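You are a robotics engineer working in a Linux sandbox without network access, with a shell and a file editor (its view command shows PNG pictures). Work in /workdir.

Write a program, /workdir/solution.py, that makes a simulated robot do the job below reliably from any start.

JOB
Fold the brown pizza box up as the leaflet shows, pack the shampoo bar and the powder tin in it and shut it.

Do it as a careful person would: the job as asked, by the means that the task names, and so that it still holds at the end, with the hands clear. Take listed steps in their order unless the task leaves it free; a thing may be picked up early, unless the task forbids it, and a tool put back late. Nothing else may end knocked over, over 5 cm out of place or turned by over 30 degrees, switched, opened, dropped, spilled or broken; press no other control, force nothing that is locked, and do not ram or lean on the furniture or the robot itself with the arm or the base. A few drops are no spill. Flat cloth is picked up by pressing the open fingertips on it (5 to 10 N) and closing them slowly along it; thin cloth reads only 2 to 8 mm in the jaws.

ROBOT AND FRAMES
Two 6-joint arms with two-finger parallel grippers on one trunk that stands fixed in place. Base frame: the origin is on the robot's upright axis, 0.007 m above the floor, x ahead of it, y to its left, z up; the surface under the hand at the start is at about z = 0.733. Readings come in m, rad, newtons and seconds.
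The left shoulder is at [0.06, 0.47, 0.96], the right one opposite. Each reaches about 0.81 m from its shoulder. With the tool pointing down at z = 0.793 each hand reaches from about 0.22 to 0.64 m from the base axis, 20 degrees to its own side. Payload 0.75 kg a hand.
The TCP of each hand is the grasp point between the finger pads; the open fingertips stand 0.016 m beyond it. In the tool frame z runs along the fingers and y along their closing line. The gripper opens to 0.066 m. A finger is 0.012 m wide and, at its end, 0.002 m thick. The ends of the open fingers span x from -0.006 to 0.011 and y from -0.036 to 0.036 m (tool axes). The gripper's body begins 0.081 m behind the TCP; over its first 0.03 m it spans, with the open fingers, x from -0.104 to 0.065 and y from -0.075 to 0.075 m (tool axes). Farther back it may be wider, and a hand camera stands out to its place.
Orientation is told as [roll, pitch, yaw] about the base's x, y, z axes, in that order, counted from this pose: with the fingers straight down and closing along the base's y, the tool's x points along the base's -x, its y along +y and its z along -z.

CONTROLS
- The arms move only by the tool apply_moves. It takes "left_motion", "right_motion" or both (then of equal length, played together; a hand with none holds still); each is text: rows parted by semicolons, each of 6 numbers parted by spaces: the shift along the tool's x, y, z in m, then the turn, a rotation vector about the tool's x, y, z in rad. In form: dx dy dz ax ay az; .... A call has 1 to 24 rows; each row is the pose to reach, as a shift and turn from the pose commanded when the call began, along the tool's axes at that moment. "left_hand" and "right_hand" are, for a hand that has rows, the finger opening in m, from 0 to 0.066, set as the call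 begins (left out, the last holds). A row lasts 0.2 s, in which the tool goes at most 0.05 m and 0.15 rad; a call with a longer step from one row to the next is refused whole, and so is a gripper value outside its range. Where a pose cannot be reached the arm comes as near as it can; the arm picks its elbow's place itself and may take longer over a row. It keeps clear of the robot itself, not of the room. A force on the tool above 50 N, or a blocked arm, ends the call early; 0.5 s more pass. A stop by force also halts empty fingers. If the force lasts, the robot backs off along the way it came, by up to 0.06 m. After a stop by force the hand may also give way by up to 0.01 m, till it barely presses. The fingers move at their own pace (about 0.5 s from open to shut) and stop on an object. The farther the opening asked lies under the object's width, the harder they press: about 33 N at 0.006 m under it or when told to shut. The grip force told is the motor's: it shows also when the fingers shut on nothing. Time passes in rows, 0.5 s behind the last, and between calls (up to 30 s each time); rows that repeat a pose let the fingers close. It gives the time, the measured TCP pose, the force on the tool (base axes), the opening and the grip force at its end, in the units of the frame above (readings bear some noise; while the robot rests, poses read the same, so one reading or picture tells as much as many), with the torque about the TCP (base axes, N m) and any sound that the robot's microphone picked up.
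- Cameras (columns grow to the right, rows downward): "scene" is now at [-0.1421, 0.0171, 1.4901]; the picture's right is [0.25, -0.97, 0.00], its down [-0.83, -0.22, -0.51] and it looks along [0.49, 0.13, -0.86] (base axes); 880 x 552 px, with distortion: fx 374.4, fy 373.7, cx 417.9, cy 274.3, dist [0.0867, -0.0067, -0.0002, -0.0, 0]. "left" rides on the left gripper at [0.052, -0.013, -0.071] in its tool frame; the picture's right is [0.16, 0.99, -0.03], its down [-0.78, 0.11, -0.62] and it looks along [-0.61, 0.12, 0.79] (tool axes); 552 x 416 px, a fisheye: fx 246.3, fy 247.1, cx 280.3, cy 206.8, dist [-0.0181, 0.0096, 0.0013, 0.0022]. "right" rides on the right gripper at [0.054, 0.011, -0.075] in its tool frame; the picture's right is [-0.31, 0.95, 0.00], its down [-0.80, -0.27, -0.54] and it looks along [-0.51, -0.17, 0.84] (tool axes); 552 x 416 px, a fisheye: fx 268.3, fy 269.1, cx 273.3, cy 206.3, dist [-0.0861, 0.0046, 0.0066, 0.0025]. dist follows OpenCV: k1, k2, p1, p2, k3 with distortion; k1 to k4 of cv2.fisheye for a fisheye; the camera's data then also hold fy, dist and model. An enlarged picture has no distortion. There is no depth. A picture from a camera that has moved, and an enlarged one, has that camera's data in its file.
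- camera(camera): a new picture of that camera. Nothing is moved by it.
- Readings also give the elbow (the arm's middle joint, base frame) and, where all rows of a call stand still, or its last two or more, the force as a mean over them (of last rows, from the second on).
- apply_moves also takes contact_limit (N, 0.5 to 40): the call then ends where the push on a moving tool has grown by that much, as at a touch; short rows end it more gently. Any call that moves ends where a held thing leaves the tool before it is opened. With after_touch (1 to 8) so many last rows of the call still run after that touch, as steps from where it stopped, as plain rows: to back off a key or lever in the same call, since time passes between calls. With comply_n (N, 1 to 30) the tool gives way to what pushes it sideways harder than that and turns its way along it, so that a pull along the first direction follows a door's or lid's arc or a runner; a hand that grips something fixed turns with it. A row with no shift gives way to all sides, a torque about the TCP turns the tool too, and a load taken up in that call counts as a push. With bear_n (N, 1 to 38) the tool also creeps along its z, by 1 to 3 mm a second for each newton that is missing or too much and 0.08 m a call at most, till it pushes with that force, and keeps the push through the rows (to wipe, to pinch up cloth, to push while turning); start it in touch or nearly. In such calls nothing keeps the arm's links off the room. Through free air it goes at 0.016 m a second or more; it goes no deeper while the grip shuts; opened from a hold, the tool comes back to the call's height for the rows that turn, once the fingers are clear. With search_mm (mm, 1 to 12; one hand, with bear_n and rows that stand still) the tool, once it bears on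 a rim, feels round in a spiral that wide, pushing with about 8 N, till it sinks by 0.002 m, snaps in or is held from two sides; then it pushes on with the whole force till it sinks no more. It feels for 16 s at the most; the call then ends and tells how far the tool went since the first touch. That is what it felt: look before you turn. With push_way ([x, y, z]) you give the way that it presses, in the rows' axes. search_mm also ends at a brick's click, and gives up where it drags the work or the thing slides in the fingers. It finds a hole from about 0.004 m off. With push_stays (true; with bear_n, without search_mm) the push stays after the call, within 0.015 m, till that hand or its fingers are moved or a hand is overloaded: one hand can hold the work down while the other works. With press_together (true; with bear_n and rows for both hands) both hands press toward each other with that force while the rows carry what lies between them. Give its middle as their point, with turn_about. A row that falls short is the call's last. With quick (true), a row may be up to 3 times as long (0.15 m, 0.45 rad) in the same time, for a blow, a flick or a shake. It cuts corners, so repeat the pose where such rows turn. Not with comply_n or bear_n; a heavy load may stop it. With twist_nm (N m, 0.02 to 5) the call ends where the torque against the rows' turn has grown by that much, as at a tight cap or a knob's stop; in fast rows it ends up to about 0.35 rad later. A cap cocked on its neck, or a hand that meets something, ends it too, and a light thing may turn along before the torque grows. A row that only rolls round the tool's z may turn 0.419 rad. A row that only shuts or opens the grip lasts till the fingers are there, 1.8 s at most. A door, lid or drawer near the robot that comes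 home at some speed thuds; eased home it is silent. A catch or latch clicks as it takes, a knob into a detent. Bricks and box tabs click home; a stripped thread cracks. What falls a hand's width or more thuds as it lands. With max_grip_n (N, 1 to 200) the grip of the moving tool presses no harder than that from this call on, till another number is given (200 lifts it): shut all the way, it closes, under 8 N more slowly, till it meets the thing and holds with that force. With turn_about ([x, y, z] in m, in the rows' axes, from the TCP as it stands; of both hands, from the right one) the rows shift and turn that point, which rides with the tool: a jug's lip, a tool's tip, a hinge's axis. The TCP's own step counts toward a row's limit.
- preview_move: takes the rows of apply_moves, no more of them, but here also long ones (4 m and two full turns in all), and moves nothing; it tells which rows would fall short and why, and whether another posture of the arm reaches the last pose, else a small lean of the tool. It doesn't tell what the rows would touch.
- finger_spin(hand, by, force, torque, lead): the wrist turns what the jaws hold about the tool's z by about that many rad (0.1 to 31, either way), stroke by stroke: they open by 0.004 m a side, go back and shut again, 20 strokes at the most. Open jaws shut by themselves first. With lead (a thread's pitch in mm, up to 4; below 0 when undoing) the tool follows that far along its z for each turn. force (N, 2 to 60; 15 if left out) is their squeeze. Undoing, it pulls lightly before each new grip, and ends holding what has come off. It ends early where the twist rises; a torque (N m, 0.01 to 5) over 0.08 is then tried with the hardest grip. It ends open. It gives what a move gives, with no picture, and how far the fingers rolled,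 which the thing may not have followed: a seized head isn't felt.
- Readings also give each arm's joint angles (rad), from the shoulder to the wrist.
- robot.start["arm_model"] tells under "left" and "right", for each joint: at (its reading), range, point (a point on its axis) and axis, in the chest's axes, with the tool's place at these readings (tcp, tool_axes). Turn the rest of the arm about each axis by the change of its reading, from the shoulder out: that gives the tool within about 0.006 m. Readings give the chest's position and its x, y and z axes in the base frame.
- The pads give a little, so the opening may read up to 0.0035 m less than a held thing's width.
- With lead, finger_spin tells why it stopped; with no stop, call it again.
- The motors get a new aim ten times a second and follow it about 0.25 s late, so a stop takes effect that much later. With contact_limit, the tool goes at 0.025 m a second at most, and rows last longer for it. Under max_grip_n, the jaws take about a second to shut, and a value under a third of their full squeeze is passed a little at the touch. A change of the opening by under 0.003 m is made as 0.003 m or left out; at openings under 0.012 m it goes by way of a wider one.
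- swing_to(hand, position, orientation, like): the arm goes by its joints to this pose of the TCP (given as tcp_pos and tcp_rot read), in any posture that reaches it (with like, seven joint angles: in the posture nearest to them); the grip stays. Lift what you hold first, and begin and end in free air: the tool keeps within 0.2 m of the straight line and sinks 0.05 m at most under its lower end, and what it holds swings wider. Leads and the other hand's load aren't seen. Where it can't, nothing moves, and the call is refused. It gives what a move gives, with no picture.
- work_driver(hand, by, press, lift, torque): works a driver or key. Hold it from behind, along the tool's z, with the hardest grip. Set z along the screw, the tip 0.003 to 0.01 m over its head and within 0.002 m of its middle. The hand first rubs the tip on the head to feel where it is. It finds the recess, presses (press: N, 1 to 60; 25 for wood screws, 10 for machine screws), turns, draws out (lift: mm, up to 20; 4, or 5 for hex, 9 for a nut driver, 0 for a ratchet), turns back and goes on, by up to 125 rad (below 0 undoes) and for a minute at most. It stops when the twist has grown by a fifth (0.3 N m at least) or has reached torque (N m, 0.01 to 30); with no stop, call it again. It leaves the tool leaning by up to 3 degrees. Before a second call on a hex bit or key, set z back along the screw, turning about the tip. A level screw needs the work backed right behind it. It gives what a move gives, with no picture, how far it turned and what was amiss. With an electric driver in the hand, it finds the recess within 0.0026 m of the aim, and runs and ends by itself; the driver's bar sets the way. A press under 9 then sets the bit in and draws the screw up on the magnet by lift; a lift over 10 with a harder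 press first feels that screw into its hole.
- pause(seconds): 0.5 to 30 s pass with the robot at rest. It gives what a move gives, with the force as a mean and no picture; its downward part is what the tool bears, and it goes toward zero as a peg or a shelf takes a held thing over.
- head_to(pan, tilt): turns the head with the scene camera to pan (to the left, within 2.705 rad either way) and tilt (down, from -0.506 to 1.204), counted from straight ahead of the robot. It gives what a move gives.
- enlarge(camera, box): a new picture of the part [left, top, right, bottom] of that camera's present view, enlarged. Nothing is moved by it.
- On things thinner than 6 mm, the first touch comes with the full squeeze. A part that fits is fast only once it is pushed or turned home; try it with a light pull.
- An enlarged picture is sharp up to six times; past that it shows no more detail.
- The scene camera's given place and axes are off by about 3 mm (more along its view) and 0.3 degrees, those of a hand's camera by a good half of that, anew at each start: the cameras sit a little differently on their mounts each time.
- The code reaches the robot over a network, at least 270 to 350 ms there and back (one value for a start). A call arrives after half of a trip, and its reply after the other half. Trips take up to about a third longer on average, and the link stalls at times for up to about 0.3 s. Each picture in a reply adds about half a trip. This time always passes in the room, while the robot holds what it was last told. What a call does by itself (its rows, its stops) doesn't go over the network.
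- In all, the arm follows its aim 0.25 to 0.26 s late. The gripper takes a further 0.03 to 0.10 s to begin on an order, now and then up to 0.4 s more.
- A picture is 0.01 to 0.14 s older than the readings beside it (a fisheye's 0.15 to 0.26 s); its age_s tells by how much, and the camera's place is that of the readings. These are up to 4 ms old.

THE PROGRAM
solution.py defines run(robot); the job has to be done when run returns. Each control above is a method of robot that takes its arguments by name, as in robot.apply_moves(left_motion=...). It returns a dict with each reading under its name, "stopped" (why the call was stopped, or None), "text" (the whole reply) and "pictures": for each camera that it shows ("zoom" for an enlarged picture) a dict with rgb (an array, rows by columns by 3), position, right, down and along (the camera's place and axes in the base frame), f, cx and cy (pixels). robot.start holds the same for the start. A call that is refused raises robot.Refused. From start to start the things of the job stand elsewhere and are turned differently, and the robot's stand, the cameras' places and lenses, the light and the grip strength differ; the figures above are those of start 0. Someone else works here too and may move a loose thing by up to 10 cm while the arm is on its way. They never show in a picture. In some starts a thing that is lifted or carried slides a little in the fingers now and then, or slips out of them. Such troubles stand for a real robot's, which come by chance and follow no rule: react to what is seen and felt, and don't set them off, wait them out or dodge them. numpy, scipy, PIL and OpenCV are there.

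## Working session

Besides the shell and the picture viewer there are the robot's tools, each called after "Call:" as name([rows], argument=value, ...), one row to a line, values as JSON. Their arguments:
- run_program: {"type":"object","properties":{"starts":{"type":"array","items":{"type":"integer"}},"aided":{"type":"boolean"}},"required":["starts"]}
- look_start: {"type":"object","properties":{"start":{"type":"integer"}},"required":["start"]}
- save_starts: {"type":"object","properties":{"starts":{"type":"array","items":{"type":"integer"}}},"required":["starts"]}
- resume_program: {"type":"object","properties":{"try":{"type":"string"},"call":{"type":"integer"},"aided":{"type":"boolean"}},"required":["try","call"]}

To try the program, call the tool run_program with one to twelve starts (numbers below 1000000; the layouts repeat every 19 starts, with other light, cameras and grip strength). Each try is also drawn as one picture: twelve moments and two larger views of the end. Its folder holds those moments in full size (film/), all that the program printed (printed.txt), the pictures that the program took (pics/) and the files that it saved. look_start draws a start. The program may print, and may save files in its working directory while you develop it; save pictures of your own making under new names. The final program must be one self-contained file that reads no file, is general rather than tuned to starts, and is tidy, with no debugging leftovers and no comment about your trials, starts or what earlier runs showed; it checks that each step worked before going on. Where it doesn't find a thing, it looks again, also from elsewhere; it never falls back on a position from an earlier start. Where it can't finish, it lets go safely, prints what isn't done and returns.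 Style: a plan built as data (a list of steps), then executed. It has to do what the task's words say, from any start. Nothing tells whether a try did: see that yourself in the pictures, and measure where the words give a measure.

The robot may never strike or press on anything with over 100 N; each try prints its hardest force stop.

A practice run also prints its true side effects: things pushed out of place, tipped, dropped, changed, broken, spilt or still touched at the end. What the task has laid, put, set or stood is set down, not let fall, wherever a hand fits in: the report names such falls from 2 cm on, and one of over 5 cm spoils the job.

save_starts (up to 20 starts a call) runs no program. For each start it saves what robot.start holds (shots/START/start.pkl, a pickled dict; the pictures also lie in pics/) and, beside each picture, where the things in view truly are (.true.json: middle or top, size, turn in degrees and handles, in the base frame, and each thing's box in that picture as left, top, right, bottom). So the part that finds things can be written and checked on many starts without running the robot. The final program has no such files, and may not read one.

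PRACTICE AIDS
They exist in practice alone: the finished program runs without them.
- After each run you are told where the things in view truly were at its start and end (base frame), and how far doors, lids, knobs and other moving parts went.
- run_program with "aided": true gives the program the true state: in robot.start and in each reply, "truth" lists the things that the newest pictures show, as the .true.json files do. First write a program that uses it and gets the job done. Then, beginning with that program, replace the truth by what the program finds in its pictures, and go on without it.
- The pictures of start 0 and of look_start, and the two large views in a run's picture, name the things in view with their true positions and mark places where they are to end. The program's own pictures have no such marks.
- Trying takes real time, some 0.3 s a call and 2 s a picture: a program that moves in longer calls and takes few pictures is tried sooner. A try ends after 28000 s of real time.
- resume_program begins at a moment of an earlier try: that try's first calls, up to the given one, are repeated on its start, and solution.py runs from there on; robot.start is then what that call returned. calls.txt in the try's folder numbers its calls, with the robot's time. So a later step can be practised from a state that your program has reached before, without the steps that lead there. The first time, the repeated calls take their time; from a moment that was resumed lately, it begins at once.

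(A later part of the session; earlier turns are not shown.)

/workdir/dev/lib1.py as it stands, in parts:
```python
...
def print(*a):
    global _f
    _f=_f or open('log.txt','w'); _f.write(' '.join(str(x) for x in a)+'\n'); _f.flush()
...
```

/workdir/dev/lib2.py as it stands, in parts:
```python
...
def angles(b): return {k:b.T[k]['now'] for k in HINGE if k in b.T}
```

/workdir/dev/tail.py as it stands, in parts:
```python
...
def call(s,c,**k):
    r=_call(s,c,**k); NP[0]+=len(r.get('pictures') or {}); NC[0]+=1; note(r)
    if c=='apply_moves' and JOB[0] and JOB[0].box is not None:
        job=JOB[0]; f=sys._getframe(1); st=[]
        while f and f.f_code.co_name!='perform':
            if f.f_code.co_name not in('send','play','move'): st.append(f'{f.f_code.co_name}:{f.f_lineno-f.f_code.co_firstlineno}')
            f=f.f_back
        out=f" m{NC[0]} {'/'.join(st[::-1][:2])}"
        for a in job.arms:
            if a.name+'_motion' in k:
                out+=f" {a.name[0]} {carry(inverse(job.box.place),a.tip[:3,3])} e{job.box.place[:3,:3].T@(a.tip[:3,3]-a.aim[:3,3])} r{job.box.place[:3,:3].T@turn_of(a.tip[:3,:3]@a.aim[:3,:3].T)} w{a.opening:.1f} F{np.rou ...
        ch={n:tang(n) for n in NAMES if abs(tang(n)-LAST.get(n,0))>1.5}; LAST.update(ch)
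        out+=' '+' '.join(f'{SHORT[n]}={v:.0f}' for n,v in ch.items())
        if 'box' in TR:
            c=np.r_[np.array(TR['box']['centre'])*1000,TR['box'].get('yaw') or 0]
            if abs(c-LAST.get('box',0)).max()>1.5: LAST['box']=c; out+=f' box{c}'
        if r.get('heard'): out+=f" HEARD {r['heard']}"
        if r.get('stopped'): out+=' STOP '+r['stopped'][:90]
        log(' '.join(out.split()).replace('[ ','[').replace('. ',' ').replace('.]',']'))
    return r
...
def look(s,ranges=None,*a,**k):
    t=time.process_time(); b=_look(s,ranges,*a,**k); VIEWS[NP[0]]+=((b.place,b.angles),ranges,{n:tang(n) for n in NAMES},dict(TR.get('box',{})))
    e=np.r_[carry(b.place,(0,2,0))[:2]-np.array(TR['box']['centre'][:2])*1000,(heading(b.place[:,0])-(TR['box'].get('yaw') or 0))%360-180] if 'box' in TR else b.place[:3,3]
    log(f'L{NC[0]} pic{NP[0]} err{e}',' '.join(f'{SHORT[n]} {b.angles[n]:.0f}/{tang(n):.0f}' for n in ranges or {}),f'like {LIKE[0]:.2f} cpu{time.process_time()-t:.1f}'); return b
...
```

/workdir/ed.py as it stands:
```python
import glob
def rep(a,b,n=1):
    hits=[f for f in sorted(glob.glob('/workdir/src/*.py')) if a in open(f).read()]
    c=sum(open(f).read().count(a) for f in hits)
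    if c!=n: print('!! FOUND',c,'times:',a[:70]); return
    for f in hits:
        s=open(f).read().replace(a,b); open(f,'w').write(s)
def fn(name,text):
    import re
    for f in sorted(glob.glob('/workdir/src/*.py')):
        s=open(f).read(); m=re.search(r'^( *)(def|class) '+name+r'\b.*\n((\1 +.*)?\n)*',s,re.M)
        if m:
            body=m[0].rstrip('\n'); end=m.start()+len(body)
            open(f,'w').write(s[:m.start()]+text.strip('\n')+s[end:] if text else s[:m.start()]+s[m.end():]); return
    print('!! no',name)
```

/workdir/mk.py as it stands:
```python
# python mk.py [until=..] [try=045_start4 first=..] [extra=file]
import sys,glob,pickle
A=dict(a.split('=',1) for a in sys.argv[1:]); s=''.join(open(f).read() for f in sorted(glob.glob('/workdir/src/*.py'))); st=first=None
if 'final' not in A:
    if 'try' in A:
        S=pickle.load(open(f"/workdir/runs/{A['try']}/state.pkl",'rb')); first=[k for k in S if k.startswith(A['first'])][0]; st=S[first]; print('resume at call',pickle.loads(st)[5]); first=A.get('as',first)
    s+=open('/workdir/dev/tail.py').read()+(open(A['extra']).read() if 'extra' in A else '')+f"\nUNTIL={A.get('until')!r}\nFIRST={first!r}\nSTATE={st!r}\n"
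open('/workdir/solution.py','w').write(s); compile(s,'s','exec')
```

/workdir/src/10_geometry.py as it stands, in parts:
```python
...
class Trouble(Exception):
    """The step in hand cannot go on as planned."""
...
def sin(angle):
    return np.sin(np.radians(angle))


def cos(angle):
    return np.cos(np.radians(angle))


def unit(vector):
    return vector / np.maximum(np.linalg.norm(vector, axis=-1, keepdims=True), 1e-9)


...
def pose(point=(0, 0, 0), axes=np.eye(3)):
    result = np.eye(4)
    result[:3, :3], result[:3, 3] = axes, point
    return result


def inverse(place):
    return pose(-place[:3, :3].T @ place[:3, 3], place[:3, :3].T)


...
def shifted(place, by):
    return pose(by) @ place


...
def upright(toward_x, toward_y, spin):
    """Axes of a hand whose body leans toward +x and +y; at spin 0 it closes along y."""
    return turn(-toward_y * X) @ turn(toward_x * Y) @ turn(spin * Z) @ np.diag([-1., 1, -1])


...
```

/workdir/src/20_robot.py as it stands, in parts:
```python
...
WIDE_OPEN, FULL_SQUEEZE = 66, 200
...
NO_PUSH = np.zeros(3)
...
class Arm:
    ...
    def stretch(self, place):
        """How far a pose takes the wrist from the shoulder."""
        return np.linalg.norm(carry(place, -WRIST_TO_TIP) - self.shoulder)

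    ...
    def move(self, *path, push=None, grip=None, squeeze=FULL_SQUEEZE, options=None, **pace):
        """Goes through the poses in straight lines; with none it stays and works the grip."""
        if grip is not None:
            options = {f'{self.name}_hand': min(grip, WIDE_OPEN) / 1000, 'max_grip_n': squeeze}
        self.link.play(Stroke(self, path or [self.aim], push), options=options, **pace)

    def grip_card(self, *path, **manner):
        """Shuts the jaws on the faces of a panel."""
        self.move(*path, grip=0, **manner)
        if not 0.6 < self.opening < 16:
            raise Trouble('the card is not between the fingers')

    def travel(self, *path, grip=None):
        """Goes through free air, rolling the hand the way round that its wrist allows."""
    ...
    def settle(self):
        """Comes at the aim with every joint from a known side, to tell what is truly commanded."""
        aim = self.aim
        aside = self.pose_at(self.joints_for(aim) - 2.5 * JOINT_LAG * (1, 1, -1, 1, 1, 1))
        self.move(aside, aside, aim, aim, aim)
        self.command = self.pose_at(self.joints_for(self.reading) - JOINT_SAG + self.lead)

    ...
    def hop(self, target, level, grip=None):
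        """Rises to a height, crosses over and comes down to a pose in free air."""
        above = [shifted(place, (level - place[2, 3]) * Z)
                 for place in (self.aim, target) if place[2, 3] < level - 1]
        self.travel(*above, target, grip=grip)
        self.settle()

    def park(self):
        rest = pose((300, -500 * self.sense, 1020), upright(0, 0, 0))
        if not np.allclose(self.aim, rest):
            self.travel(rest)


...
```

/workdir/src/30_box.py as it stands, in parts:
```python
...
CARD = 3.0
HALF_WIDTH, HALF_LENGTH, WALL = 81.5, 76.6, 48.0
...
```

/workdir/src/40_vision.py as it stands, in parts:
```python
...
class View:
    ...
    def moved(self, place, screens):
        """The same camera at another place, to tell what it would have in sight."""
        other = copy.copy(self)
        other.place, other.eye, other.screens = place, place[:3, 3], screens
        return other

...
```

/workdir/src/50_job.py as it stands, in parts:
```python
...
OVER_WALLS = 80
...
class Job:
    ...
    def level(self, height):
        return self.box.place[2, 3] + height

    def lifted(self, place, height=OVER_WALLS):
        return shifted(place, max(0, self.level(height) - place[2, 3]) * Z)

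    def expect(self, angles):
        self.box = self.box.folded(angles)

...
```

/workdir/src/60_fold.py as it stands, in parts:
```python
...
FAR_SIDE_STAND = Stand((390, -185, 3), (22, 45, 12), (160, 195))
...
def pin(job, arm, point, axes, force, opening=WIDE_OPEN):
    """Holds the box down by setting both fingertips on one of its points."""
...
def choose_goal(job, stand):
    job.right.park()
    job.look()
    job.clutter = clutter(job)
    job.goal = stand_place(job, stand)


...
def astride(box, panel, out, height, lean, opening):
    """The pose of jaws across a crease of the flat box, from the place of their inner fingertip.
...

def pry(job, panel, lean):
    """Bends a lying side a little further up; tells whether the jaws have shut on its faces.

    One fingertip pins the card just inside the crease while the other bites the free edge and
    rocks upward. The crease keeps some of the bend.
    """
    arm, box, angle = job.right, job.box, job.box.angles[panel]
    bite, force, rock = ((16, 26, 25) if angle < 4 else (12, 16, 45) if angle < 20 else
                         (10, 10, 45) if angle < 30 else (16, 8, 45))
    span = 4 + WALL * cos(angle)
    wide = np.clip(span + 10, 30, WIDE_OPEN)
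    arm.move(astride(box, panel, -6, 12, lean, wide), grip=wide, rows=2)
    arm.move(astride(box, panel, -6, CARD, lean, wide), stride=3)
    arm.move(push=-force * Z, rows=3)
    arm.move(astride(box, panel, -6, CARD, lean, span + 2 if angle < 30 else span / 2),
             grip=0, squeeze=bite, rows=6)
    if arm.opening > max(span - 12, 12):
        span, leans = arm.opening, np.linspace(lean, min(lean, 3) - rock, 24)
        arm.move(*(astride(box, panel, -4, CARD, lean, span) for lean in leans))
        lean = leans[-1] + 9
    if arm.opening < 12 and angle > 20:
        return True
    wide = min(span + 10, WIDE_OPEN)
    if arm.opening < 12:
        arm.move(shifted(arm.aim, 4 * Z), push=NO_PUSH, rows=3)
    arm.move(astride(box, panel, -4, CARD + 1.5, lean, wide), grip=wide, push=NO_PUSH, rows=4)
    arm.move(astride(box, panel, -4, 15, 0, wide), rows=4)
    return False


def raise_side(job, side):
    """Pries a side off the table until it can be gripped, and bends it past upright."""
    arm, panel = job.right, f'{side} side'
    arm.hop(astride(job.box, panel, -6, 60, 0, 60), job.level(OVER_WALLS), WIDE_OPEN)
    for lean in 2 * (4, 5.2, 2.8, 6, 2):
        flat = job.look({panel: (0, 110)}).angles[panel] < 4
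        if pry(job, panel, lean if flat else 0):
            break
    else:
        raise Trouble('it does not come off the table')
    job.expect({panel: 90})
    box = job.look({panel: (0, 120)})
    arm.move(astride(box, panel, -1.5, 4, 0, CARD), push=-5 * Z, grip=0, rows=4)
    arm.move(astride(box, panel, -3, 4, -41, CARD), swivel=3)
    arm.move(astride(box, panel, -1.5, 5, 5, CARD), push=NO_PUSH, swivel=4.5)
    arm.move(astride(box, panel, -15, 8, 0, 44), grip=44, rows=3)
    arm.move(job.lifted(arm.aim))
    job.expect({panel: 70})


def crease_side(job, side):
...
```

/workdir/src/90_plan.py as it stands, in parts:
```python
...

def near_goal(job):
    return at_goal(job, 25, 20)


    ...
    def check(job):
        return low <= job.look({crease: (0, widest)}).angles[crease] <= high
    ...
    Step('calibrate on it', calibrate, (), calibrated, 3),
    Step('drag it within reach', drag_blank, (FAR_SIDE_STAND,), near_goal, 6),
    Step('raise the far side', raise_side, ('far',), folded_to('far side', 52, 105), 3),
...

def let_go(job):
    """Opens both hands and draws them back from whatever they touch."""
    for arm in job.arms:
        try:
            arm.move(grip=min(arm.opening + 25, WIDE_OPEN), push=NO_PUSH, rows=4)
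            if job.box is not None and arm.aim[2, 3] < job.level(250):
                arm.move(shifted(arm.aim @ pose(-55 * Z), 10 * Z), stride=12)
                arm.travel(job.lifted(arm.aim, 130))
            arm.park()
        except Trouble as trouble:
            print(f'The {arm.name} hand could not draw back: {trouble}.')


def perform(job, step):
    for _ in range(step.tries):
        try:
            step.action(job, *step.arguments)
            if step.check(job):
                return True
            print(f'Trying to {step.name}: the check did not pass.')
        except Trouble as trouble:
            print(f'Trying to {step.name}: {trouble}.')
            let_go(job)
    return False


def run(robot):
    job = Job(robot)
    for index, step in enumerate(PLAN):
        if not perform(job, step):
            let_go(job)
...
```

Call:
run_program(starts=[0,1,3,6,18], aided=true)

```text
start 0: the program ran to its end; ended at 339 s after 170 calls; force stops 0; side effects: none; picture: runs/057_start0/film.png
truly, at the start (base frame, m): brown pizza box middle [0.433, -0.114, 0.735], turned 138.0 degrees; shampoo bar middle [0.553, 0.135, 0.748], turned -179.0 degrees; brown pizza box inside top [0.432, -0.115, 0.736], turned 138.0 degrees; powder tin middle [0.465, 0.15, 0.747], turned 108.0 degrees; brown pizza box back wall middle [0.366, -0.189, 0.735], turned to -0.0 degrees (shut 90.0, open 0.0); brown pizza box lid middle [0.303, -0.261, 0.735], turned to 0.0 degrees (shut 90.0, open 0.0); brown pizza box left back ear middle [0.445, -0.258, 0.735], turned to 0.0 degrees (shut 90.0, open 0.0); brown pizza box right front ear middle [0.422, 0.033, 0.735], turned to -0.0 degrees (shut 90.0, open 0.0); brown pizza box right back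 ear middle [0.287, -0.119, 0.735], turned to 0.0 degrees (shut 90.0, open 0.0); brown pizza box left lid wing middle [0.372, -0.326, 0.735], turned to 0.0 degrees (shut 90.0, open 0.0); brown pizza box right lid wing middle [0.229, -0.2, 0.735], turned to 0.0 degrees (shut 90.0, open 0.0); brown pizza box right side middle [0.354, -0.043, 0.735], turned to -0.0 degrees (shut 90.0, open 0.0); brown pizza box left side middle [0.512, -0.184, 0.735], turned to -0.0 degrees (shut 90.0, open 0.0); brown pizza box lid flap middle [0.242, -0.329, 0.735], turned to 0.0 degrees (shut 90.0, open 0.0); goods tray middle [0.517, 0.164, 0.739], turned 79.0 degrees; brown pizza box front wall middle [0.5, -0.038, 0.735], turned to -0.0 degrees (shut 90.0, open 0.0)
truly, at the end (base frame, m): brown pizza box middle [0.341, -0.181, 0.735], turned 153.0 degrees; shampoo bar middle [0.553, 0.135, 0.748], turned -179.0 degrees; brown pizza box inside top [0.34, -0.183, 0.736], turned 153.0 degrees; powder tin middle [0.465, 0.15, 0.747], turned 108.0 degrees; brown pizza box left side middle [0.435, -0.229, 0.736], turned to 2.8 degrees (shut 90.0, open 0.0); brown pizza box left front ear middle [0.481, -0.137, 0.736], turned to 0.1 degrees (shut 90.0, open 0.0); brown pizza box left back ear middle [0.39, -0.318, 0.736], turned to 0.1 degrees (shut 90.0, open 0.0); brown pizza box front wall middle [0.386, -0.091, 0.735], turned to 0.4 degrees (shut 90.0, open 0.0); brown pizza box back wall middle [0.296, -0.272, 0.735], turned to -0.0 degrees (shut 90.0, open 0.0); brown pizza box wall top middle [0.398, -0.067, 0.735], turned to -0.0 degrees (shut 90.0, open 0.0); brown pizza box inner wall middle [0.41, -0.043, 0.735], turned to -0.0 degrees (shut 90.0, open 0.0); brown pizza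 box left lid wing middle [0.337, -0.402, 0.735], turned to 0.1 degrees (shut 90.0, open 0.0); brown pizza box right side middle [0.246, -0.134, 0.735], turned to 0.0 degrees (shut 90.0, open 0.0); brown pizza box lid middle [0.253, -0.357, 0.735], turned to -0.0 degrees (shut 90.0, open 0.0); brown pizza box right front ear middle [0.292, -0.043, 0.735], turned to 0.1 degrees (shut 90.0, open 0.0); leaflet middle [0.662, -0.332, 0.866], turned -107.0 degrees
truly, parts that move: brown pizza box back wall turns from 90 (shut) to 0 (open) degrees: -0 at the start, -0 to 0.1 on the way, -0 at the end; brown pizza box lid turns from 90 (shut) to 0 (open) degrees: 0 at the start, -0.1 to 0 on the way, -0 at the end; brown pizza box left back ear turns from 90 (shut) to 0 (open) degrees: 0 at the start, 0 to 0.1 on the way, 0.1 at the end; brown pizza box right front ear turns from 90 (shut) to 0 (open) degrees: -0 at the start, -0 to 0.1 on the way, 0.1 at the end; brown pizza box right back ear turns from 90 (shut) to 0 (open) degrees: 0 at the start, 0 to 0 on the way, 0 at the end; brown pizza box left lid wing turns from 90 (shut) to 0 (open) degrees: 0 at the start, 0 to 0.1 on the way, 0.1 at the end; brown pizza box right lid wing turns from 90 (shut) to 0 (open) degrees: 0 at the start, 0 to 0 on the way, 0 at the end; brown pizza box right side turns from 90 (shut) to 0 (open) degrees: -0 at the start, -0 to -0 on the way, 0 at the end

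start 1: the program ran to its end; ended at 314 s after 165 calls; force stops 1, the hardest at 59 N; side effects: none; picture: runs/057_start1/film.png
truly, at the start (base frame, m): brown pizza box middle [0.339, -0.315, 0.747], turned 152.0 degrees; shampoo bar middle [0.501, -0.033, 0.759], turned 137.0 degrees; brown pizza box inside top [0.338, -0.317, 0.749], turned 152.0 degrees; powder tin middle [0.408, -0.048, 0.759], turned 92.0 degrees; leaflet middle [0.646, -0.35, 0.879], turned -111.0 degrees; brown pizza box left side middle [0.433, -0.364, 0.747], turned to -0.0 degrees (shut 90.0, open 0.0); brown pizza box left back ear middle [0.386, -0.453, 0.747], turned to 0.0 degrees (shut 90.0, open 0.0); brown pizza box left front ear middle [0.48, -0.273, 0.747], turned to -0.0 degrees (shut 90.0, open 0.0); brown pizza box back wall middle [0.292, -0.404, 0.747], turned to -0.0 degrees (shut 90.0, open 0.0); brown pizza box front wall middle [0.386, -0.226, 0.747], turned to -0.0 degrees (shut 90.0, open 0.0); brown pizza box left lid wing middle [0.331, -0.536, 0.747], turned to 0.0 degrees (shut 90.0, open 0.0); brown pizza box wall top middle [0.399, -0.202, 0.747], turned to -0.0 degrees (shut 90.0, open 0.0); brown pizza box inner wall middle [0.411, -0.178, 0.747], turned to 0.0 degrees (shut 90.0, open 0.0); brown pizza box lid middle [0.248, -0.489, 0.747], turned to 0.0 degrees (shut 90.0, open 0.0); brown pizza box right side middle [0.246, -0.266, 0.747], turned to -0.0 degrees (shut 90.0, open 0.0); brown pizza box right back ear middle [0.199, -0.355, 0.747], turned to 0.0 degrees (shut 90.0, open 0.0)
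truly, at the end (base frame, m): brown pizza box middle [0.311, -0.308, 0.747], turned 153.0 degrees; shampoo bar middle [0.501, -0.033, 0.759], turned 137.0 degrees; brown pizza box inside top [0.31, -0.309, 0.749], turned 153.0 degrees; powder tin middle [0.408, -0.048, 0.759], turned 92.0 degrees; brown pizza box left side middle [0.405, -0.356, 0.748], turned to 1.8 degrees (shut 90.0, open 0.0); brown pizza box left front ear middle [0.452, -0.265, 0.748], turned to 0.2 degrees (shut 90.0, open 0.0); brown pizza box left back ear middle [0.359, -0.445, 0.748], turned to 0.1 degrees (shut 90.0, open 0.0); brown pizza box front wall middle [0.358, -0.218, 0.747], turned to 0.2 degrees (shut 90.0, open 0.0); brown pizza box back wall middle [0.265, -0.397, 0.747], turned to 0.0 degrees (shut 90.0, open 0.0); brown pizza box wall top middle [0.37, -0.194, 0.748], turned to -0.0 degrees (shut 90.0, open 0.0); brown pizza box inner wall middle [0.382, -0.17, 0.748], turned to -0.0 degrees (shut 90.0, open 0.0); brown pizza box left lid wing middle [0.304, -0.528, 0.747], turned to 0.1 degrees (shut 90.0, open 0.0); brown pizza box right side middle [0.217, -0.259, 0.747], turned to 0.0 degrees (shut 90.0, open 0.0); brown pizza box lid middle [0.221, -0.482, 0.747], turned to -0.0 degrees (shut 90.0, open 0.0); leaflet middle [0.646, -0.35, 0.879], turned -111.0 degrees; brown pizza box right front ear middle [0.265, -0.168, 0.747], turned to 0.0 degrees (shut 90.0, open 0.0)
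truly, parts that move: brown pizza box left side turns from 90 (shut) to 0 (open) degrees: -0 at the start, -0 to 15.5 on the way, 1.8 at the end; brown pizza box left back ear turns from 90 (shut) to 0 (open) degrees: 0 at the start, 0 to 0.1 on the way, 0.1 at the end; brown pizza box left front ear turns from 90 (shut) to 0 (open) degrees: -0 at the start, -0 to 0.2 on the way, 0.2 at the end; brown pizza box back wall turns from 90 (shut) to 0 (open) degrees: -0 at the start, -0 to 0.1 on the way, 0 at the end; brown pizza box front wall turns from 90 (shut) to 0 (open) degrees: -0 at the start, -0 to 0.2 on the way, 0.2 at the end; brown pizza box left lid wing turns from 90 (shut) to 0 (open) degrees: 0 at the start, 0 to 0.1 on the way, 0.1 at the end; brown pizza box wall top turns from 90 (shut) to 0 (open) degrees: -0 at the start, -0 to -0 on the way, -0 at the end; brown pizza box inner wall turns from 90 (shut) to 0 (open) degrees: 0 at the start, 0 to 0 on the way, -0 at the end

start 3: the program ran to its end; ended at 329 s after 170 calls; force stops 0; side effects: none; picture: runs/057_start3/film.png
truly, at the start (base frame, m): brown pizza box middle [0.338, -0.251, 0.735], turned 169.0 degrees; shampoo bar middle [0.469, 0.029, 0.747], turned -21.0 degrees; brown pizza box inside top [0.338, -0.253, 0.736], turned 169.0 degrees; powder tin middle [0.381, -0.008, 0.746], turned -105.0 degrees; leaflet middle [0.622, -0.367, 0.866], turned -82.0 degrees; brown pizza box left side middle [0.442, -0.272, 0.735], turned to -0.0 degrees (shut 90.0, open 0.0); brown pizza box left back ear middle [0.423, -0.37, 0.735], turned to 0.0 degrees (shut 90.0, open 0.0); brown pizza box back wall middle [0.319, -0.35, 0.735], turned to -0.0 degrees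 (shut 90.0, open 0.0); brown pizza box left front ear middle [0.462, -0.171, 0.735], turned to -0.0 degrees (shut 90.0, open 0.0); brown pizza box left lid wing middle [0.394, -0.465, 0.735], turned to 0.0 degrees (shut 90.0, open 0.0); brown pizza box lid middle [0.301, -0.444, 0.735], turned to 0.0 degrees (shut 90.0, open 0.0); brown pizza box front wall middle [0.358, -0.152, 0.735], turned to -0.0 degrees (shut 90.0, open 0.0); brown pizza box wall top middle [0.363, -0.126, 0.735], turned to -0.0 degrees (shut 90.0, open 0.0); brown pizza box inner wall middle [0.368, -0.099, 0.735], turned to 0.0 degrees (shut 90.0, open 0.0); brown pizza box right side middle [0.235, -0.231, 0.735], turned to -0.0 degrees (shut 90.0, open 0.0); brown pizza box right back ear middle [0.216, -0.329, 0.735], turned to 0.0 degrees (shut 90.0, open 0.0)
truly, at the end (base frame, m): brown pizza box middle [0.305, -0.342, 0.735], turned -180.0 degrees; shampoo bar middle [0.469, 0.029, 0.747], turned -21.0 degrees; brown pizza box inside top [0.305, -0.343, 0.736], turned -180.0 degrees; powder tin middle [0.381, -0.008, 0.746], turned -105.0 degrees; brown pizza box left side middle [0.411, -0.341, 0.735], turned to 0.1 degrees (shut 90.0, open 0.0); brown pizza box left front ear middle [0.41, -0.238, 0.735], turned to 0.1 degrees (shut 90.0, open 0.0); brown pizza box left back ear middle [0.411, -0.441, 0.735], turned to 0.5 degrees (shut 90.0, open 0.0); brown pizza box front wall middle [0.305, -0.241, 0.735], turned to 0.1 degrees (shut 90.0, open 0.0); brown pizza box back wall middle [0.306, -0.442, 0.735], turned to -0.0 degrees (shut 90.0, open 0.0); brown pizza box wall top middle [0.304, -0.213, 0.735], turned to -0.0 degrees (shut 90.0, open 0.0); brown pizza box inner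 wall middle [0.304, -0.186, 0.735], turned to -0.0 degrees (shut 90.0, open 0.0); leaflet middle [0.622, -0.367, 0.866], turned -82.0 degrees; brown pizza box left lid wing middle [0.402, -0.54, 0.735], turned to 0.0 degrees (shut 90.0, open 0.0); brown pizza box right side middle [0.2, -0.342, 0.735], turned to 0.1 degrees (shut 90.0, open 0.0); brown pizza box lid middle [0.306, -0.538, 0.735], turned to 0.0 degrees (shut 90.0, open 0.0); brown pizza box right front ear middle [0.199, -0.24, 0.735], turned to 0.1 degrees (shut 90.0, open 0.0)
truly, parts that move: brown pizza box left side turns from 90 (shut) to 0 (open) degrees: -0 at the start, -0 to 13.3 on the way, 0.1 at the end; brown pizza box left back ear turns from 90 (shut) to 0 (open) degrees: 0 at the start, 0 to 0.6 on the way, 0.5 at the end; brown pizza box back wall turns from 90 (shut) to 0 (open) degrees: -0 at the start, -0 to 0.1 on the way, -0 at the end; brown pizza box left front ear turns from 90 (shut) to 0 (open) degrees: -0 at the start, -0 to 0.1 on the way, 0.1 at the end; brown pizza box left lid wing turns from 90 (shut) to 0 (open) degrees: 0 at the start, 0 to 0 on the way, 0 at the end; brown pizza box lid turns from 90 (shut) to 0 (open) degrees: 0 at the start, -0.1 to 0 on the way, 0 at the end; brown pizza box front wall turns from 90 (shut) to 0 (open) degrees: -0 at the start, -0 to 0.3 on the way, 0.1 at the end; brown pizza box wall top turns from 90 (shut) to 0 (open) degrees: -0 at the start, -0 to -0 on the way, -0 at the end

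start 6: the program ran to its end; ended at 323 s after 168 calls; force stops 0; side effects: none; picture: runs/057_start6/film.png
truly, at the start (base frame, m): brown pizza box middle [0.471, -0.109, 0.74], turned 178.0 degrees; shampoo bar middle [0.306, 0.166, 0.753], turned 76.0 degrees; brown pizza box inside top [0.471, -0.111, 0.742], turned 178.0 degrees; powder tin middle [0.29, 0.252, 0.753], turned -161.0 degrees; goods tray middle [0.312, 0.216, 0.745], turned 10.0 degrees; brown pizza box right side middle [0.366, -0.105, 0.74], turned to -0.0 degrees (shut 90.0, open 0.0); brown pizza box inner wall middle [0.477, 0.046, 0.74], turned to 0.0 degrees (shut 90.0, open 0.0); brown pizza box right back ear middle [0.362, -0.205, 0.74], turned to 0.0 degrees (shut 90.0, open 0.0); laundry tub middle [0.526, 0.444, 0.783], turned -75.0 degrees; brown pizza box right front ear middle [0.37, -0.003, 0.74], turned to -0.0 degrees (shut 90.0, open 0.0); brown pizza box wall top middle [0.476, 0.019, 0.74], turned to -0.0 degrees (shut 90.0, open 0.0); checked towel middle [0.545, 0.469, 0.767], its own corners [[0.47, 0.434, 0.744], [0.537, 0.375, 0.759], [0.641, 0.568, 0.809], [0.504, 0.409, 0.788]], 18% lying open; brown pizza box back wall middle [0.468, -0.21, 0.74], turned to -0.0 degrees (shut 90.0, open 0.0); brown pizza box front wall middle [0.475, -0.009, 0.74], turned to -0.0 degrees (shut 90.0, open 0.0); brown pizza box right lid wing middle [0.369, -0.305, 0.74], turned to 0.0 degrees (shut 90.0, open 0.0); brown pizza box lid middle [0.464, -0.305, 0.74], turned to 0.0 degrees (shut 90.0, open 0.0)
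truly, at the end (base frame, m): brown pizza box middle [0.361, -0.176, 0.741], turned 179.0 degrees; shampoo bar middle [0.306, 0.166, 0.753], turned 76.0 degrees; brown pizza box inside top [0.361, -0.178, 0.742], turned 179.0 degrees; powder tin middle [0.29, 0.252, 0.753], turned -161.0 degrees; brown pizza box left side middle [0.467, -0.178, 0.742], turned to 2.7 degrees (shut 90.0, open 0.0); brown pizza box left front ear middle [0.469, -0.076, 0.742], turned to 0.1 degrees (shut 90.0, open 0.0); brown pizza box left back ear middle [0.465, -0.279, 0.742], turned to 0.1 degrees (shut 90.0, open 0.0); brown pizza box front wall middle [0.363, -0.076, 0.741], turned to 0.3 degrees (shut 90.0, open 0.0); brown pizza box back wall middle [0.359, -0.277, 0.741], turned to -0.0 degrees (shut 90.0, open 0.0); brown pizza box wall top middle [0.364, -0.048, 0.741], turned to 0.0 degrees (shut 90.0, open 0.0); brown pizza box inner wall middle [0.364, -0.021, 0.741], turned to 0.0 degrees (shut 90.0, open 0.0); brown pizza box left lid wing middle [0.453, -0.378, 0.741], turned to 0.0 degrees (shut 90.0, open 0.0); brown pizza box right side middle [0.256, -0.174, 0.741], turned to 0.1 degrees (shut 90.0, open 0.0); brown pizza box lid middle [0.357, -0.373, 0.741], turned to -0.0 degrees (shut 90.0, open 0.0); brown pizza box right front ear middle [0.258, -0.072, 0.741], turned to 0.1 degrees (shut 90.0, open 0.0); brown pizza box right back ear middle [0.254, -0.274, 0.741], turned to 0.1 degrees (shut 90.0, open 0.0)
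truly, parts that move: brown pizza box right side turns from 90 (shut) to 0 (open) degrees: -0 at the start, -0 to 0.1 on the way, 0.1 at the end; brown pizza box inner wall turns from 90 (shut) to 0 (open) degrees: 0 at the start, 0 to 0 on the way, 0 at the end; brown pizza box right back ear turns from 90 (shut) to 0 (open) degrees: 0 at the start, 0 to 0.1 on the way, 0.1 at the end; brown pizza box right front ear turns from 90 (shut) to 0 (open) degrees: -0 at the start, -0 to 0.1 on the way, 0.1 at the end; brown pizza box wall top turns from 90 (shut) to 0 (open) degrees: -0 at the start, -0 to -0 on the way, 0 at the end; brown pizza box back wall turns from 90 (shut) to 0 (open) degrees: -0 at the start, -0 to 0.1 on the way, -0 at the end; brown pizza box front wall turns from 90 (shut) to 0 (open) degrees: -0 at the start, -0 to 0.4 on the way, 0.3 at the end; brown pizza box right lid wing turns from 90 (shut) to 0 (open) degrees: 0 at the start, 0 to 0 on the way, 0 at the end

start 18: the program ran to its end; ended at 334 s after 173 calls; force stops 0; side effects: none; picture: runs/057_start18/film.png
truly, at the start (base frame, m): brown pizza box middle [0.345, -0.057, 0.734], turned -154.0 degrees; shampoo bar middle [0.298, 0.353, 0.747], turned -17.0 degrees; brown pizza box inside top [0.346, -0.059, 0.736], turned -154.0 degrees; powder tin middle [0.415, 0.307, 0.747], turned 126.0 degrees; goods tray middle [0.35, 0.326, 0.739], turned -100.0 degrees; brown pizza box front wall middle [0.301, 0.034, 0.734], turned to -0.0 degrees (shut 90.0, open 0.0); brown pizza box wall top middle [0.289, 0.058, 0.734], turned to -0.0 degrees (shut 90.0, open 0.0); brown pizza box right front ear middle [0.206, -0.011, 0.734], turned to -0.0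 degrees (shut 90.0, open 0.0); brown pizza box inner wall middle [0.278, 0.083, 0.734], turned to 0.0 degrees (shut 90.0, open 0.0); brown pizza box right side middle [0.25, -0.103, 0.734], turned to -0.0 degrees (shut 90.0, open 0.0); brown pizza box left front ear middle [0.395, 0.081, 0.734], turned to -0.0 degrees (shut 90.0, open 0.0); brown pizza box left side middle [0.44, -0.011, 0.734], turned to -0.0 degrees (shut 90.0, open 0.0); brown pizza box back wall middle [0.389, -0.148, 0.734], turned to -0.0 degrees (shut 90.0, open 0.0); brown pizza box right back ear middle [0.294, -0.193, 0.734], turned to 0.0 degrees (shut 90.0, open 0.0); laundry tub middle [0.483, 0.549, 0.774], turned -77.0 degrees; brown pizza box left back ear middle [0.484, -0.101, 0.734], turned to 0.0 degrees (shut 90.0, open 0.0)
truly, at the end (base frame, m): brown pizza box middle [0.317, -0.192, 0.734], turned -166.0 degrees; shampoo bar middle [0.298, 0.353, 0.747], turned -17.0 degrees; brown pizza box inside top [0.318, -0.193, 0.736], turned -166.0 degrees; powder tin middle [0.415, 0.307, 0.747], turned 126.0 degrees; brown pizza box left side middle [0.42, -0.166, 0.735], turned to 3.3 degrees (shut 90.0, open 0.0); brown pizza box left front ear middle [0.394, -0.067, 0.736], turned to 0.3 degrees (shut 90.0, open 0.0); brown pizza box left back ear middle [0.444, -0.263, 0.736], turned to 0.2 degrees (shut 90.0, open 0.0); brown pizza box front wall middle [0.293, -0.094, 0.734], turned to 0.3 degrees (shut 90.0, open 0.0); brown pizza box back wall middle [0.342, -0.29, 0.734], turned to 0.0 degrees (shut 90.0, open 0.0); brown pizza box wall top middle [0.286, -0.068, 0.734], turned to 0.0 degrees (shut 90.0, open 0.0); brown pizza box inner wall middle [0.279, -0.041, 0.734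], turned to -0.0 degrees (shut 90.0, open 0.0); brown pizza box left lid wing middle [0.458, -0.362, 0.734], turned to 0.0 degrees (shut 90.0, open 0.0); brown pizza box right side middle [0.215, -0.218, 0.734], turned to 0.0 degrees (shut 90.0, open 0.0); brown pizza box lid middle [0.365, -0.382, 0.734], turned to -0.0 degrees (shut 90.0, open 0.0); brown pizza box right front ear middle [0.19, -0.118, 0.734], turned to 0.1 degrees (shut 90.0, open 0.0); brown pizza box right back ear middle [0.239, -0.315, 0.734], turned to 0.0 degrees (shut 90.0, open 0.0)
truly, parts that move: brown pizza box front wall turns from 90 (shut) to 0 (open) degrees: -0 at the start, -0 to 0.4 on the way, 0.3 at the end; brown pizza box wall top turns from 90 (shut) to 0 (open) degrees: -0 at the start, -0 to -0 on the way, 0 at the end; brown pizza box right front ear turns from 90 (shut) to 0 (open) degrees: -0 at the start, -0 to 0.1 on the way, 0.1 at the end; brown pizza box inner wall turns from 90 (shut) to 0 (open) degrees: 0 at the start, 0 to 0 on the way, -0 at the end; brown pizza box right side turns from 90 (shut) to 0 (open) degrees: -0 at the start, -0 to -0 on the way, 0 at the end; brown pizza box left front ear turns from 90 (shut) to 0 (open) degrees: -0 at the start, -0 to 0.3 on the way, 0.3 at the end; brown pizza box left side turns from 90 (shut) to 0 (open) degrees: -0 at the start, -0 to 16.7 on the way, 3.3 at the end; brown pizza box back wall turns from 90 (shut) to 0 (open) degrees: -0 at the start, -0 to 0.1 on the way, 0 at the end
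```

```bash
cd /workdir && for s in 0 1 3 6 18; do echo s$s; grep "^X" runs/057_start$s/log.txt | cut -c3-100| tr -s ' '; done; grep "drag_blank:[67]" runs/057_start[01]/log.txt | sed "s, e\[[^]]*\],,g" | cut -c14-15,24-150
```

```text
s0
2 26 0 16 10: a0 F26,14 w53.8 > F15 w11.9 a0 > w0.0 a0 moved [ 4. -3.]
2 26 0 11 10: a0 F28,16 w52.4 > F16 w51.8 a14 > w51.7 a14 moved [-1. 0.]
2 26 43 200 10: a0 F28,14 w46.3 > F16 w46.1 a13 > w46.1 a13 moved [-2. 0.]
2 34 43 200 10: a0 F33,24 w49.1 > F23 w48.4 a15 > w48.4 a15 moved [1. 0.]
2 34 0 16 10: a0 F34,27 w53.8 > F25 w53.3 a15 > w53.1 a15 moved [1. 1.]
1.2 34 43 200 10: a1 F33,24 w48.6 > F22 w48.1 a15 > w48.1 a15 moved [-1. 1.]
2 34 41 22 10: a2 F32,23 w52.2 > F22 w51.7 a16 > w41.6 a0 moved [-4. 1.]
2 34 43 200 4: a1 F38,24 w49.5 > F24 w42.5 a0 > w42.5 a0 moved [-6. 3.]
2 34 0 11 4: a1 F31,26 w55.1 > F21 w54.4 a16 > w54.2 a16 moved [-1. 1.]
s1
2 26 0 16 10: a0 F26,12 w53.8 > F9 w45.2 a13 > w45.2 a13 moved [-6. 1.]
2 26 0 11 10: a0 F27,14 w54.0 > F13 w53.4 a15 > w53.4 a15 moved [0. 1.]
2 26 43 200 10: a0 F26,14 w48.3 > F11 w46.9 a14 > w46.7 a14 moved [-1. 0.]
2 34 43 200 10: a0 F30,22 w50.5 > F14 w48.1 a14 > w47.7 a14 moved [0. 0.]
2 34 0 16 10: a0 F34,25 w51.5 > F20 w50.9 a14 > w50.7 a14 moved [0. 0.]
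1.2 34 43 200 stopped in row 2 (right hand): the force on the tool passed its limit at 59 N (the r
2 34 41 22 10: a0 F32,23 w52.6 > F18 w40.3 a0 > w40.1 a0 moved [-3. 0.]
2 34 43 200 4: a0 F30,22 w50.0 > F16 w47.9 a14 > w47.9 a14 moved [0. 0.]
2 34 0 11 4: a1 F35,25 w52.6 > F18 w52.1 a16 > w51.9 a16 moved [0. 0.]
s3
2 26 0 16 10: a0 F25,13 w47.2 > F14 w40.8 a12 > w40.8 a12 moved [-8. -2.]
2 26 0 11 10: a0 F25,15 w56.0 > F18 w33.2 a0 > w0.0 a0 moved [11. -2.]
2 26 43 200 10: a0 F25,14 w47.6 > F12 w45.4 a12 > w45.4 a12 moved [-6. -2.]
2 34 43 200 10: a0 F34,23 w49.2 > F21 w47.2 a13 > w47.2 a13 moved [-5. -1.]
2 34 0 16 10: a0 F32,22 w54.8 > F21 w52.6 a13 > w52.4 a13 moved [-8. -2.]
1.2 34 43 200 10: a0 F32,21 w49.2 > F21 w46.8 a12 > w46.8 a12 moved [-8. -1.]
2 34 41 22 10: a0 F34,20 w56.2 > F18 w40.6 a0 > w40.6 a0 moved [-9. -1.]
2 34 43 200 4: a0 F32,16 w48.2 > F17 w46.2 a12 > w46.2 a12 moved [-9. -2.]
2 34 0 11 4: a0 F31,18 w55.6 > F16 w53.2 a13 > w53.2 a13 moved [-11. -2.]
s6
2 26 0 16 10: a0 F28,18 w52.8 > F16 w50.2 a13 > w50.2 a14 moved [-3. 0.]
2 26 0 11 10: a0 F28,20 w52.5 > F16 w51.7 a15 > w51.7 a15 moved [0. 1.]
2 26 43 200 10: a0 F29,16 w47.8 > F16 w45.5 a12 > w45.5 a12 moved [-4. -1.]
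2 34 43 200 10: a0 F34,26 w50.4 > F23 w46.5 a13 > w46.5 a13 moved [-1. 0.]
2 34 0 16 10: a0 F32,25 w51.5 > F20 w51.2 a15 > w51.0 a15 moved [-1. 0.]
1.2 34 43 200 10: a0 F32,26 w50.2 > F21 w47.1 a13 > w46.8 a13 moved [-3. 0.]
2 34 41 22 10: a0 F35,25 w53.0 > F21 w52.5 a15 > w52.5 a15 moved [-1. 0.]
2 34 43 200 4: a1 F31,23 w50.7 > F21 w46.8 a14 > w46.8 a14 moved [-3. 0.]
2 34 0 11 4: a1 F38,25 w54.6 > F20 w53.8 a17 > w53.8 a17 moved [-1. 0.]
s18
2 26 0 16 10: a0 F26,15 w55.8 > F16 w28.1 a0 > w0.0 a0 moved [2. 0.]
2 26 0 11 10: a0 F28,18 w54.2 > F15 w51.9 a14 > w51.9 a14 moved [-6. -3.]
2 26 43 200 10: a0 F27,15 w47.6 > F16 w45.2 a12 > w45.2 a12 moved [-7. -4.]
2 34 43 200 10: a0 F36,25 w49.9 > F25 w41.7 a0 > w41.7 a0 moved [-6. -2.]
2 34 0 16 10: a0 F36,27 w56.6 > F24 w55.4 a17 > w55.4 a16 moved [-2. 0.]
1.2 34 43 200 10: a2 F37,27 w51.1 > F22 w47.6 a15 > w47.6 a15 moved [-2. -1.]
2 34 41 22 10: a2 F33,23 w51.5 > F21 w46.0 a14 > w46.0 a14 moved [-7. -3.]
2 34 43 200 4: a3 F37,26 w49.9 > F21 w47.2 a17 > w47.2 a17 moved [-4. -1.]
2 34 0 11 4: a3 F31,22 w51.5 > F20 w49.9 a16 > w49.9 a16 moved [-4. -1.]
t0:m72 drag_blank:6 r [-0.8 -48.9 2.7] r[-0.1 0.2 -0.1] w66.1 F[2 5 8]
t0:m73 drag_blank:7 r [41.4 -117.7 3.5] r[1.7 -0.1 -1.3] w66.1 F[4 6 11] box[406 -189 735 156]
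t1:m72 drag_blank:6 r [1.7 -47.3 3 ] r[0.5 -0.4 -0.1] w65.9 F[-6 -3 5]
t1:m73 drag_blank:7 r [19.1 -26.2 2.9] r[0.3 -0.1 -0.5] w65.2 F[-11 -7 15] box[341 -314 747 152]
```

```bash
cd /workdir && python - <<'E'
from ed import *
fn('pry','''def pry(job, panel, lean):
    """Bends a lying side a little further up; tells whether the jaws have shut on its faces.

    One fingertip pins the card just inside the crease while the other bites the free edge and
    rocks upward. The crease keeps some of the bend.
    """
    arm, box, angle = job.right, job.box, job.box.angles[panel]
    force, bite, narrowest = ((30, 13, 43) if angle < 4 else (18, 12, 38) if angle < 16 else
                              (12, 10, 30) if angle < 28 else (10, 16, 0))
    span = 5 + WALL * cos(min(angle, 70))
    wide = span + 9
    arm.move(*(astride(box, panel, -7, height, lean, wide)
               for height in (12 + WALL * sin(angle), 12)), grip=wide, stride=15, rows=2)
    arm.move(astride(box, panel, -7, CARD, lean, wide), stride=3)
    arm.move(push=-force * Z, rows=3)
    arm.move(astride(box, panel, -6, CARD, lean, span if narrowest else span / 2),
             grip=narrowest, squeeze=bite, rows=3 if narrowest else 6)
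    if arm.opening > 12:
        span, leans = arm.opening, np.linspace(lean, -44, 24)
        arm.move(*(astride(box, panel, -5, CARD, lean, span) for lean in leans))
        lean = leans[-1] + 9
    if 0.6 < arm.opening < 12:
        return True
    arm.move(astride(box, panel, -5, CARD + 1.5, lean, wide), grip=wide, push=NO_PUSH, rows=4)
    arm.move(astride(box, panel, -6, 15, 0, wide), astride(box, panel, -6, 55, 0, wide), rows=3)
    return False
''')
fn('raise_side','''def raise_side(job, side):
    """Pries a side off the table until it can be gripped, and bends it past upright."""
    arm, panel = job.right, f'{side} side'
    arm.hop(astride(job.look(), panel, -6, 60, 0, 60), job.level(OVER_WALLS), WIDE_OPEN)
    for lean in 3 * (2, 2.5, 1.5):
        flat = job.look({panel: (0, 110)}).angles[panel] < 4
        if pry(job, panel, lean if flat else 0):
            break
    else:
        raise Trouble('it does not come off the table')
    arm.move(astride(job.box, panel, -4, 4, 0, CARD), push=-5 * Z, rows=3)
    job.expect({panel: 90})
    box = job.look({panel: (0, 120)})
    arm.grip_card(astride(box, panel, -1.5, 4, 0, CARD), rows=4)
    arm.move(astride(box, panel, -3, 4, -41, CARD), swivel=3)
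    arm.move(astride(box, panel, -1.5, 5, 5, CARD), push=NO_PUSH, swivel=4.5)
    arm.move(astride(box, panel, -15, 8, 0, 44), grip=44, rows=3)
    arm.move(job.lifted(arm.aim))
    job.expect({panel: 68})
''')
fn('drag_blank','''def far_side_in_reach(job):
    box = job.look()
    near_hand = np.abs((job.clutter - box.place[:2, 3]) @ box.place[:2, :2] - (105, 0)) < (50, 60)
    place = astride(box, 'far side', -7, 0, 0, 60)
    return job.right.stretch(place) < 565 and place[0, 3] > 390 and near_hand.all(axis=1).sum() < 10


def drag_blank(job, stand):
    """Drags the blank toward a stand under two fingertips, unless it lies well as it is."""
    arm = job.right
    choose_goal(job, stand)
    if far_side_in_reach(job):
        return
    pin(job, arm, (0, -50, CARD), upright(0, 0, 90), 6)
    end = job.goal @ inverse(job.box.place) @ arm.aim
    arm.move(push=arm.push + 2.5 * unit(end[:3, 3] - arm.aim[:3, 3]))
    arm.move(end, stride=7, swivel=1.7, options={'bear_n': 8})
    job.box = job.box.moved(job.goal)
    arm.move(job.lifted(arm.aim), push=NO_PUSH, stride=10)
    arm.settle()
''')
fn('near_goal','')
rep("(FAR_SIDE_STAND,), near_goal","(FAR_SIDE_STAND,), far_side_in_reach")
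fn('perform','''def perform(job, step):
    """Does a step until its check passes. A step that was broken off may have worked even so."""
    broken_off = False
    for _ in range(step.tries):
        try:
            if broken_off and step.check(job):
                return True
            step.action(job, *step.arguments)
            if step.check(job):
                return True
            print(f'Trying to {step.name}: the check did not pass.')
        except Trouble as trouble:
            print(f'Trying to {step.name}: {trouble}.')
            broken_off = True
            let_go(job)
    return False
''')
fn('let_go','''def let_go(job):
    """Opens both hands and draws them back from whatever they touch."""
    for arm in (job.right, job.left):
        try:
            if job.box is not None and arm.aim[2, 3] < job.level(250):
                arm.move(shifted(arm.aim, 3 * Z), push=NO_PUSH, rows=3)
                arm.move(grip=max(arm.opening + 10, 40), rows=3)
                arm.travel(shifted(arm.aim @ pose(-50 * Z), 25 * Z))
                arm.travel(job.lifted(arm.aim, 230))
            arm.park()
            arm.settle()
        except Trouble as trouble:
            print(f'The {arm.name} hand could not draw back: {trouble}.')
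''')
E
sed -i "s|        if r.get('stopped'): out+=' STOP '+r\['stopped'\]\[:90\]|&\n        for x in re.findall(r'hand out of reach.*?: (.*)',r['text']): out+=' SHORT '+x|" dev/tail.py; grep -n SHORT dev/tail.py; python mk.py; cat dry.sh; sh dry.sh 2>&1 | tail -5 | cut -c1-300
```

```text
10:SHORT=dict(zip(NAMES,'fs ns ffe nfe fbe nbe fw roll bw lid fwi nwi flap'.split()))
21:def angs(): return ' '.join(f"{SHORT[k]}={tang(k):.0f}" for k in NAMES if abs(tang(k))>=1)
36:        out+=' '+' '.join(f'{SHORT[n]}={v:.0f}' for n,v in ch.items())
42:        for x in re.findall(r'hand out of reach.*?: (.*)',r['text']): out+=' SHORT '+x
54:    log(f'L{NC[0]} pic{NP[0]} err{e}',' '.join(f'{SHORT[n]} {b.angles[n]:.0f}/{tang(n):.0f}' for n in ranges or {}),f'like {LIKE[0]:.2f} cpu{time.process_time()-t:.1f}'); return b
python dev/dry2.py "(390,-185,3),(350,-185,3),(370,-175,3),(372,-100,3)" "(378,-320,-15),(340,-315,-4),(365,-215,-4),(370,-215,-7),(646,-350,-21)" "(405,-185,20),(385,-160,18),(385,-160,15),(380,-100,12)"
                         ~~~^^^^^^^^^^^^^^^^^^^^^^^^^^^^^^^^^^^^^^^^^^^^^^^^^^^^^^^^^^^^^^^^^^^^^^^^^^^^^^^^^^^^^^^^^
  File "/workdir/dev/dry2.py", line 11, in dry
    job=Job(Fake()); W={a:66 for a in job.arms}; M={}; P={s:pose((x,y,z),turn(a*Z)) for s,(x,y,a) in zip((FLAT_STAND,EAR_STAND,ROLLING_STAND,PACKING_STAND),stands)}; Q={}
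                                                                                                          ^^^^^^^^^^
NameError: name 'FLAT_STAND' is not defined. Did you mean: 'EAR_STAND'?
```

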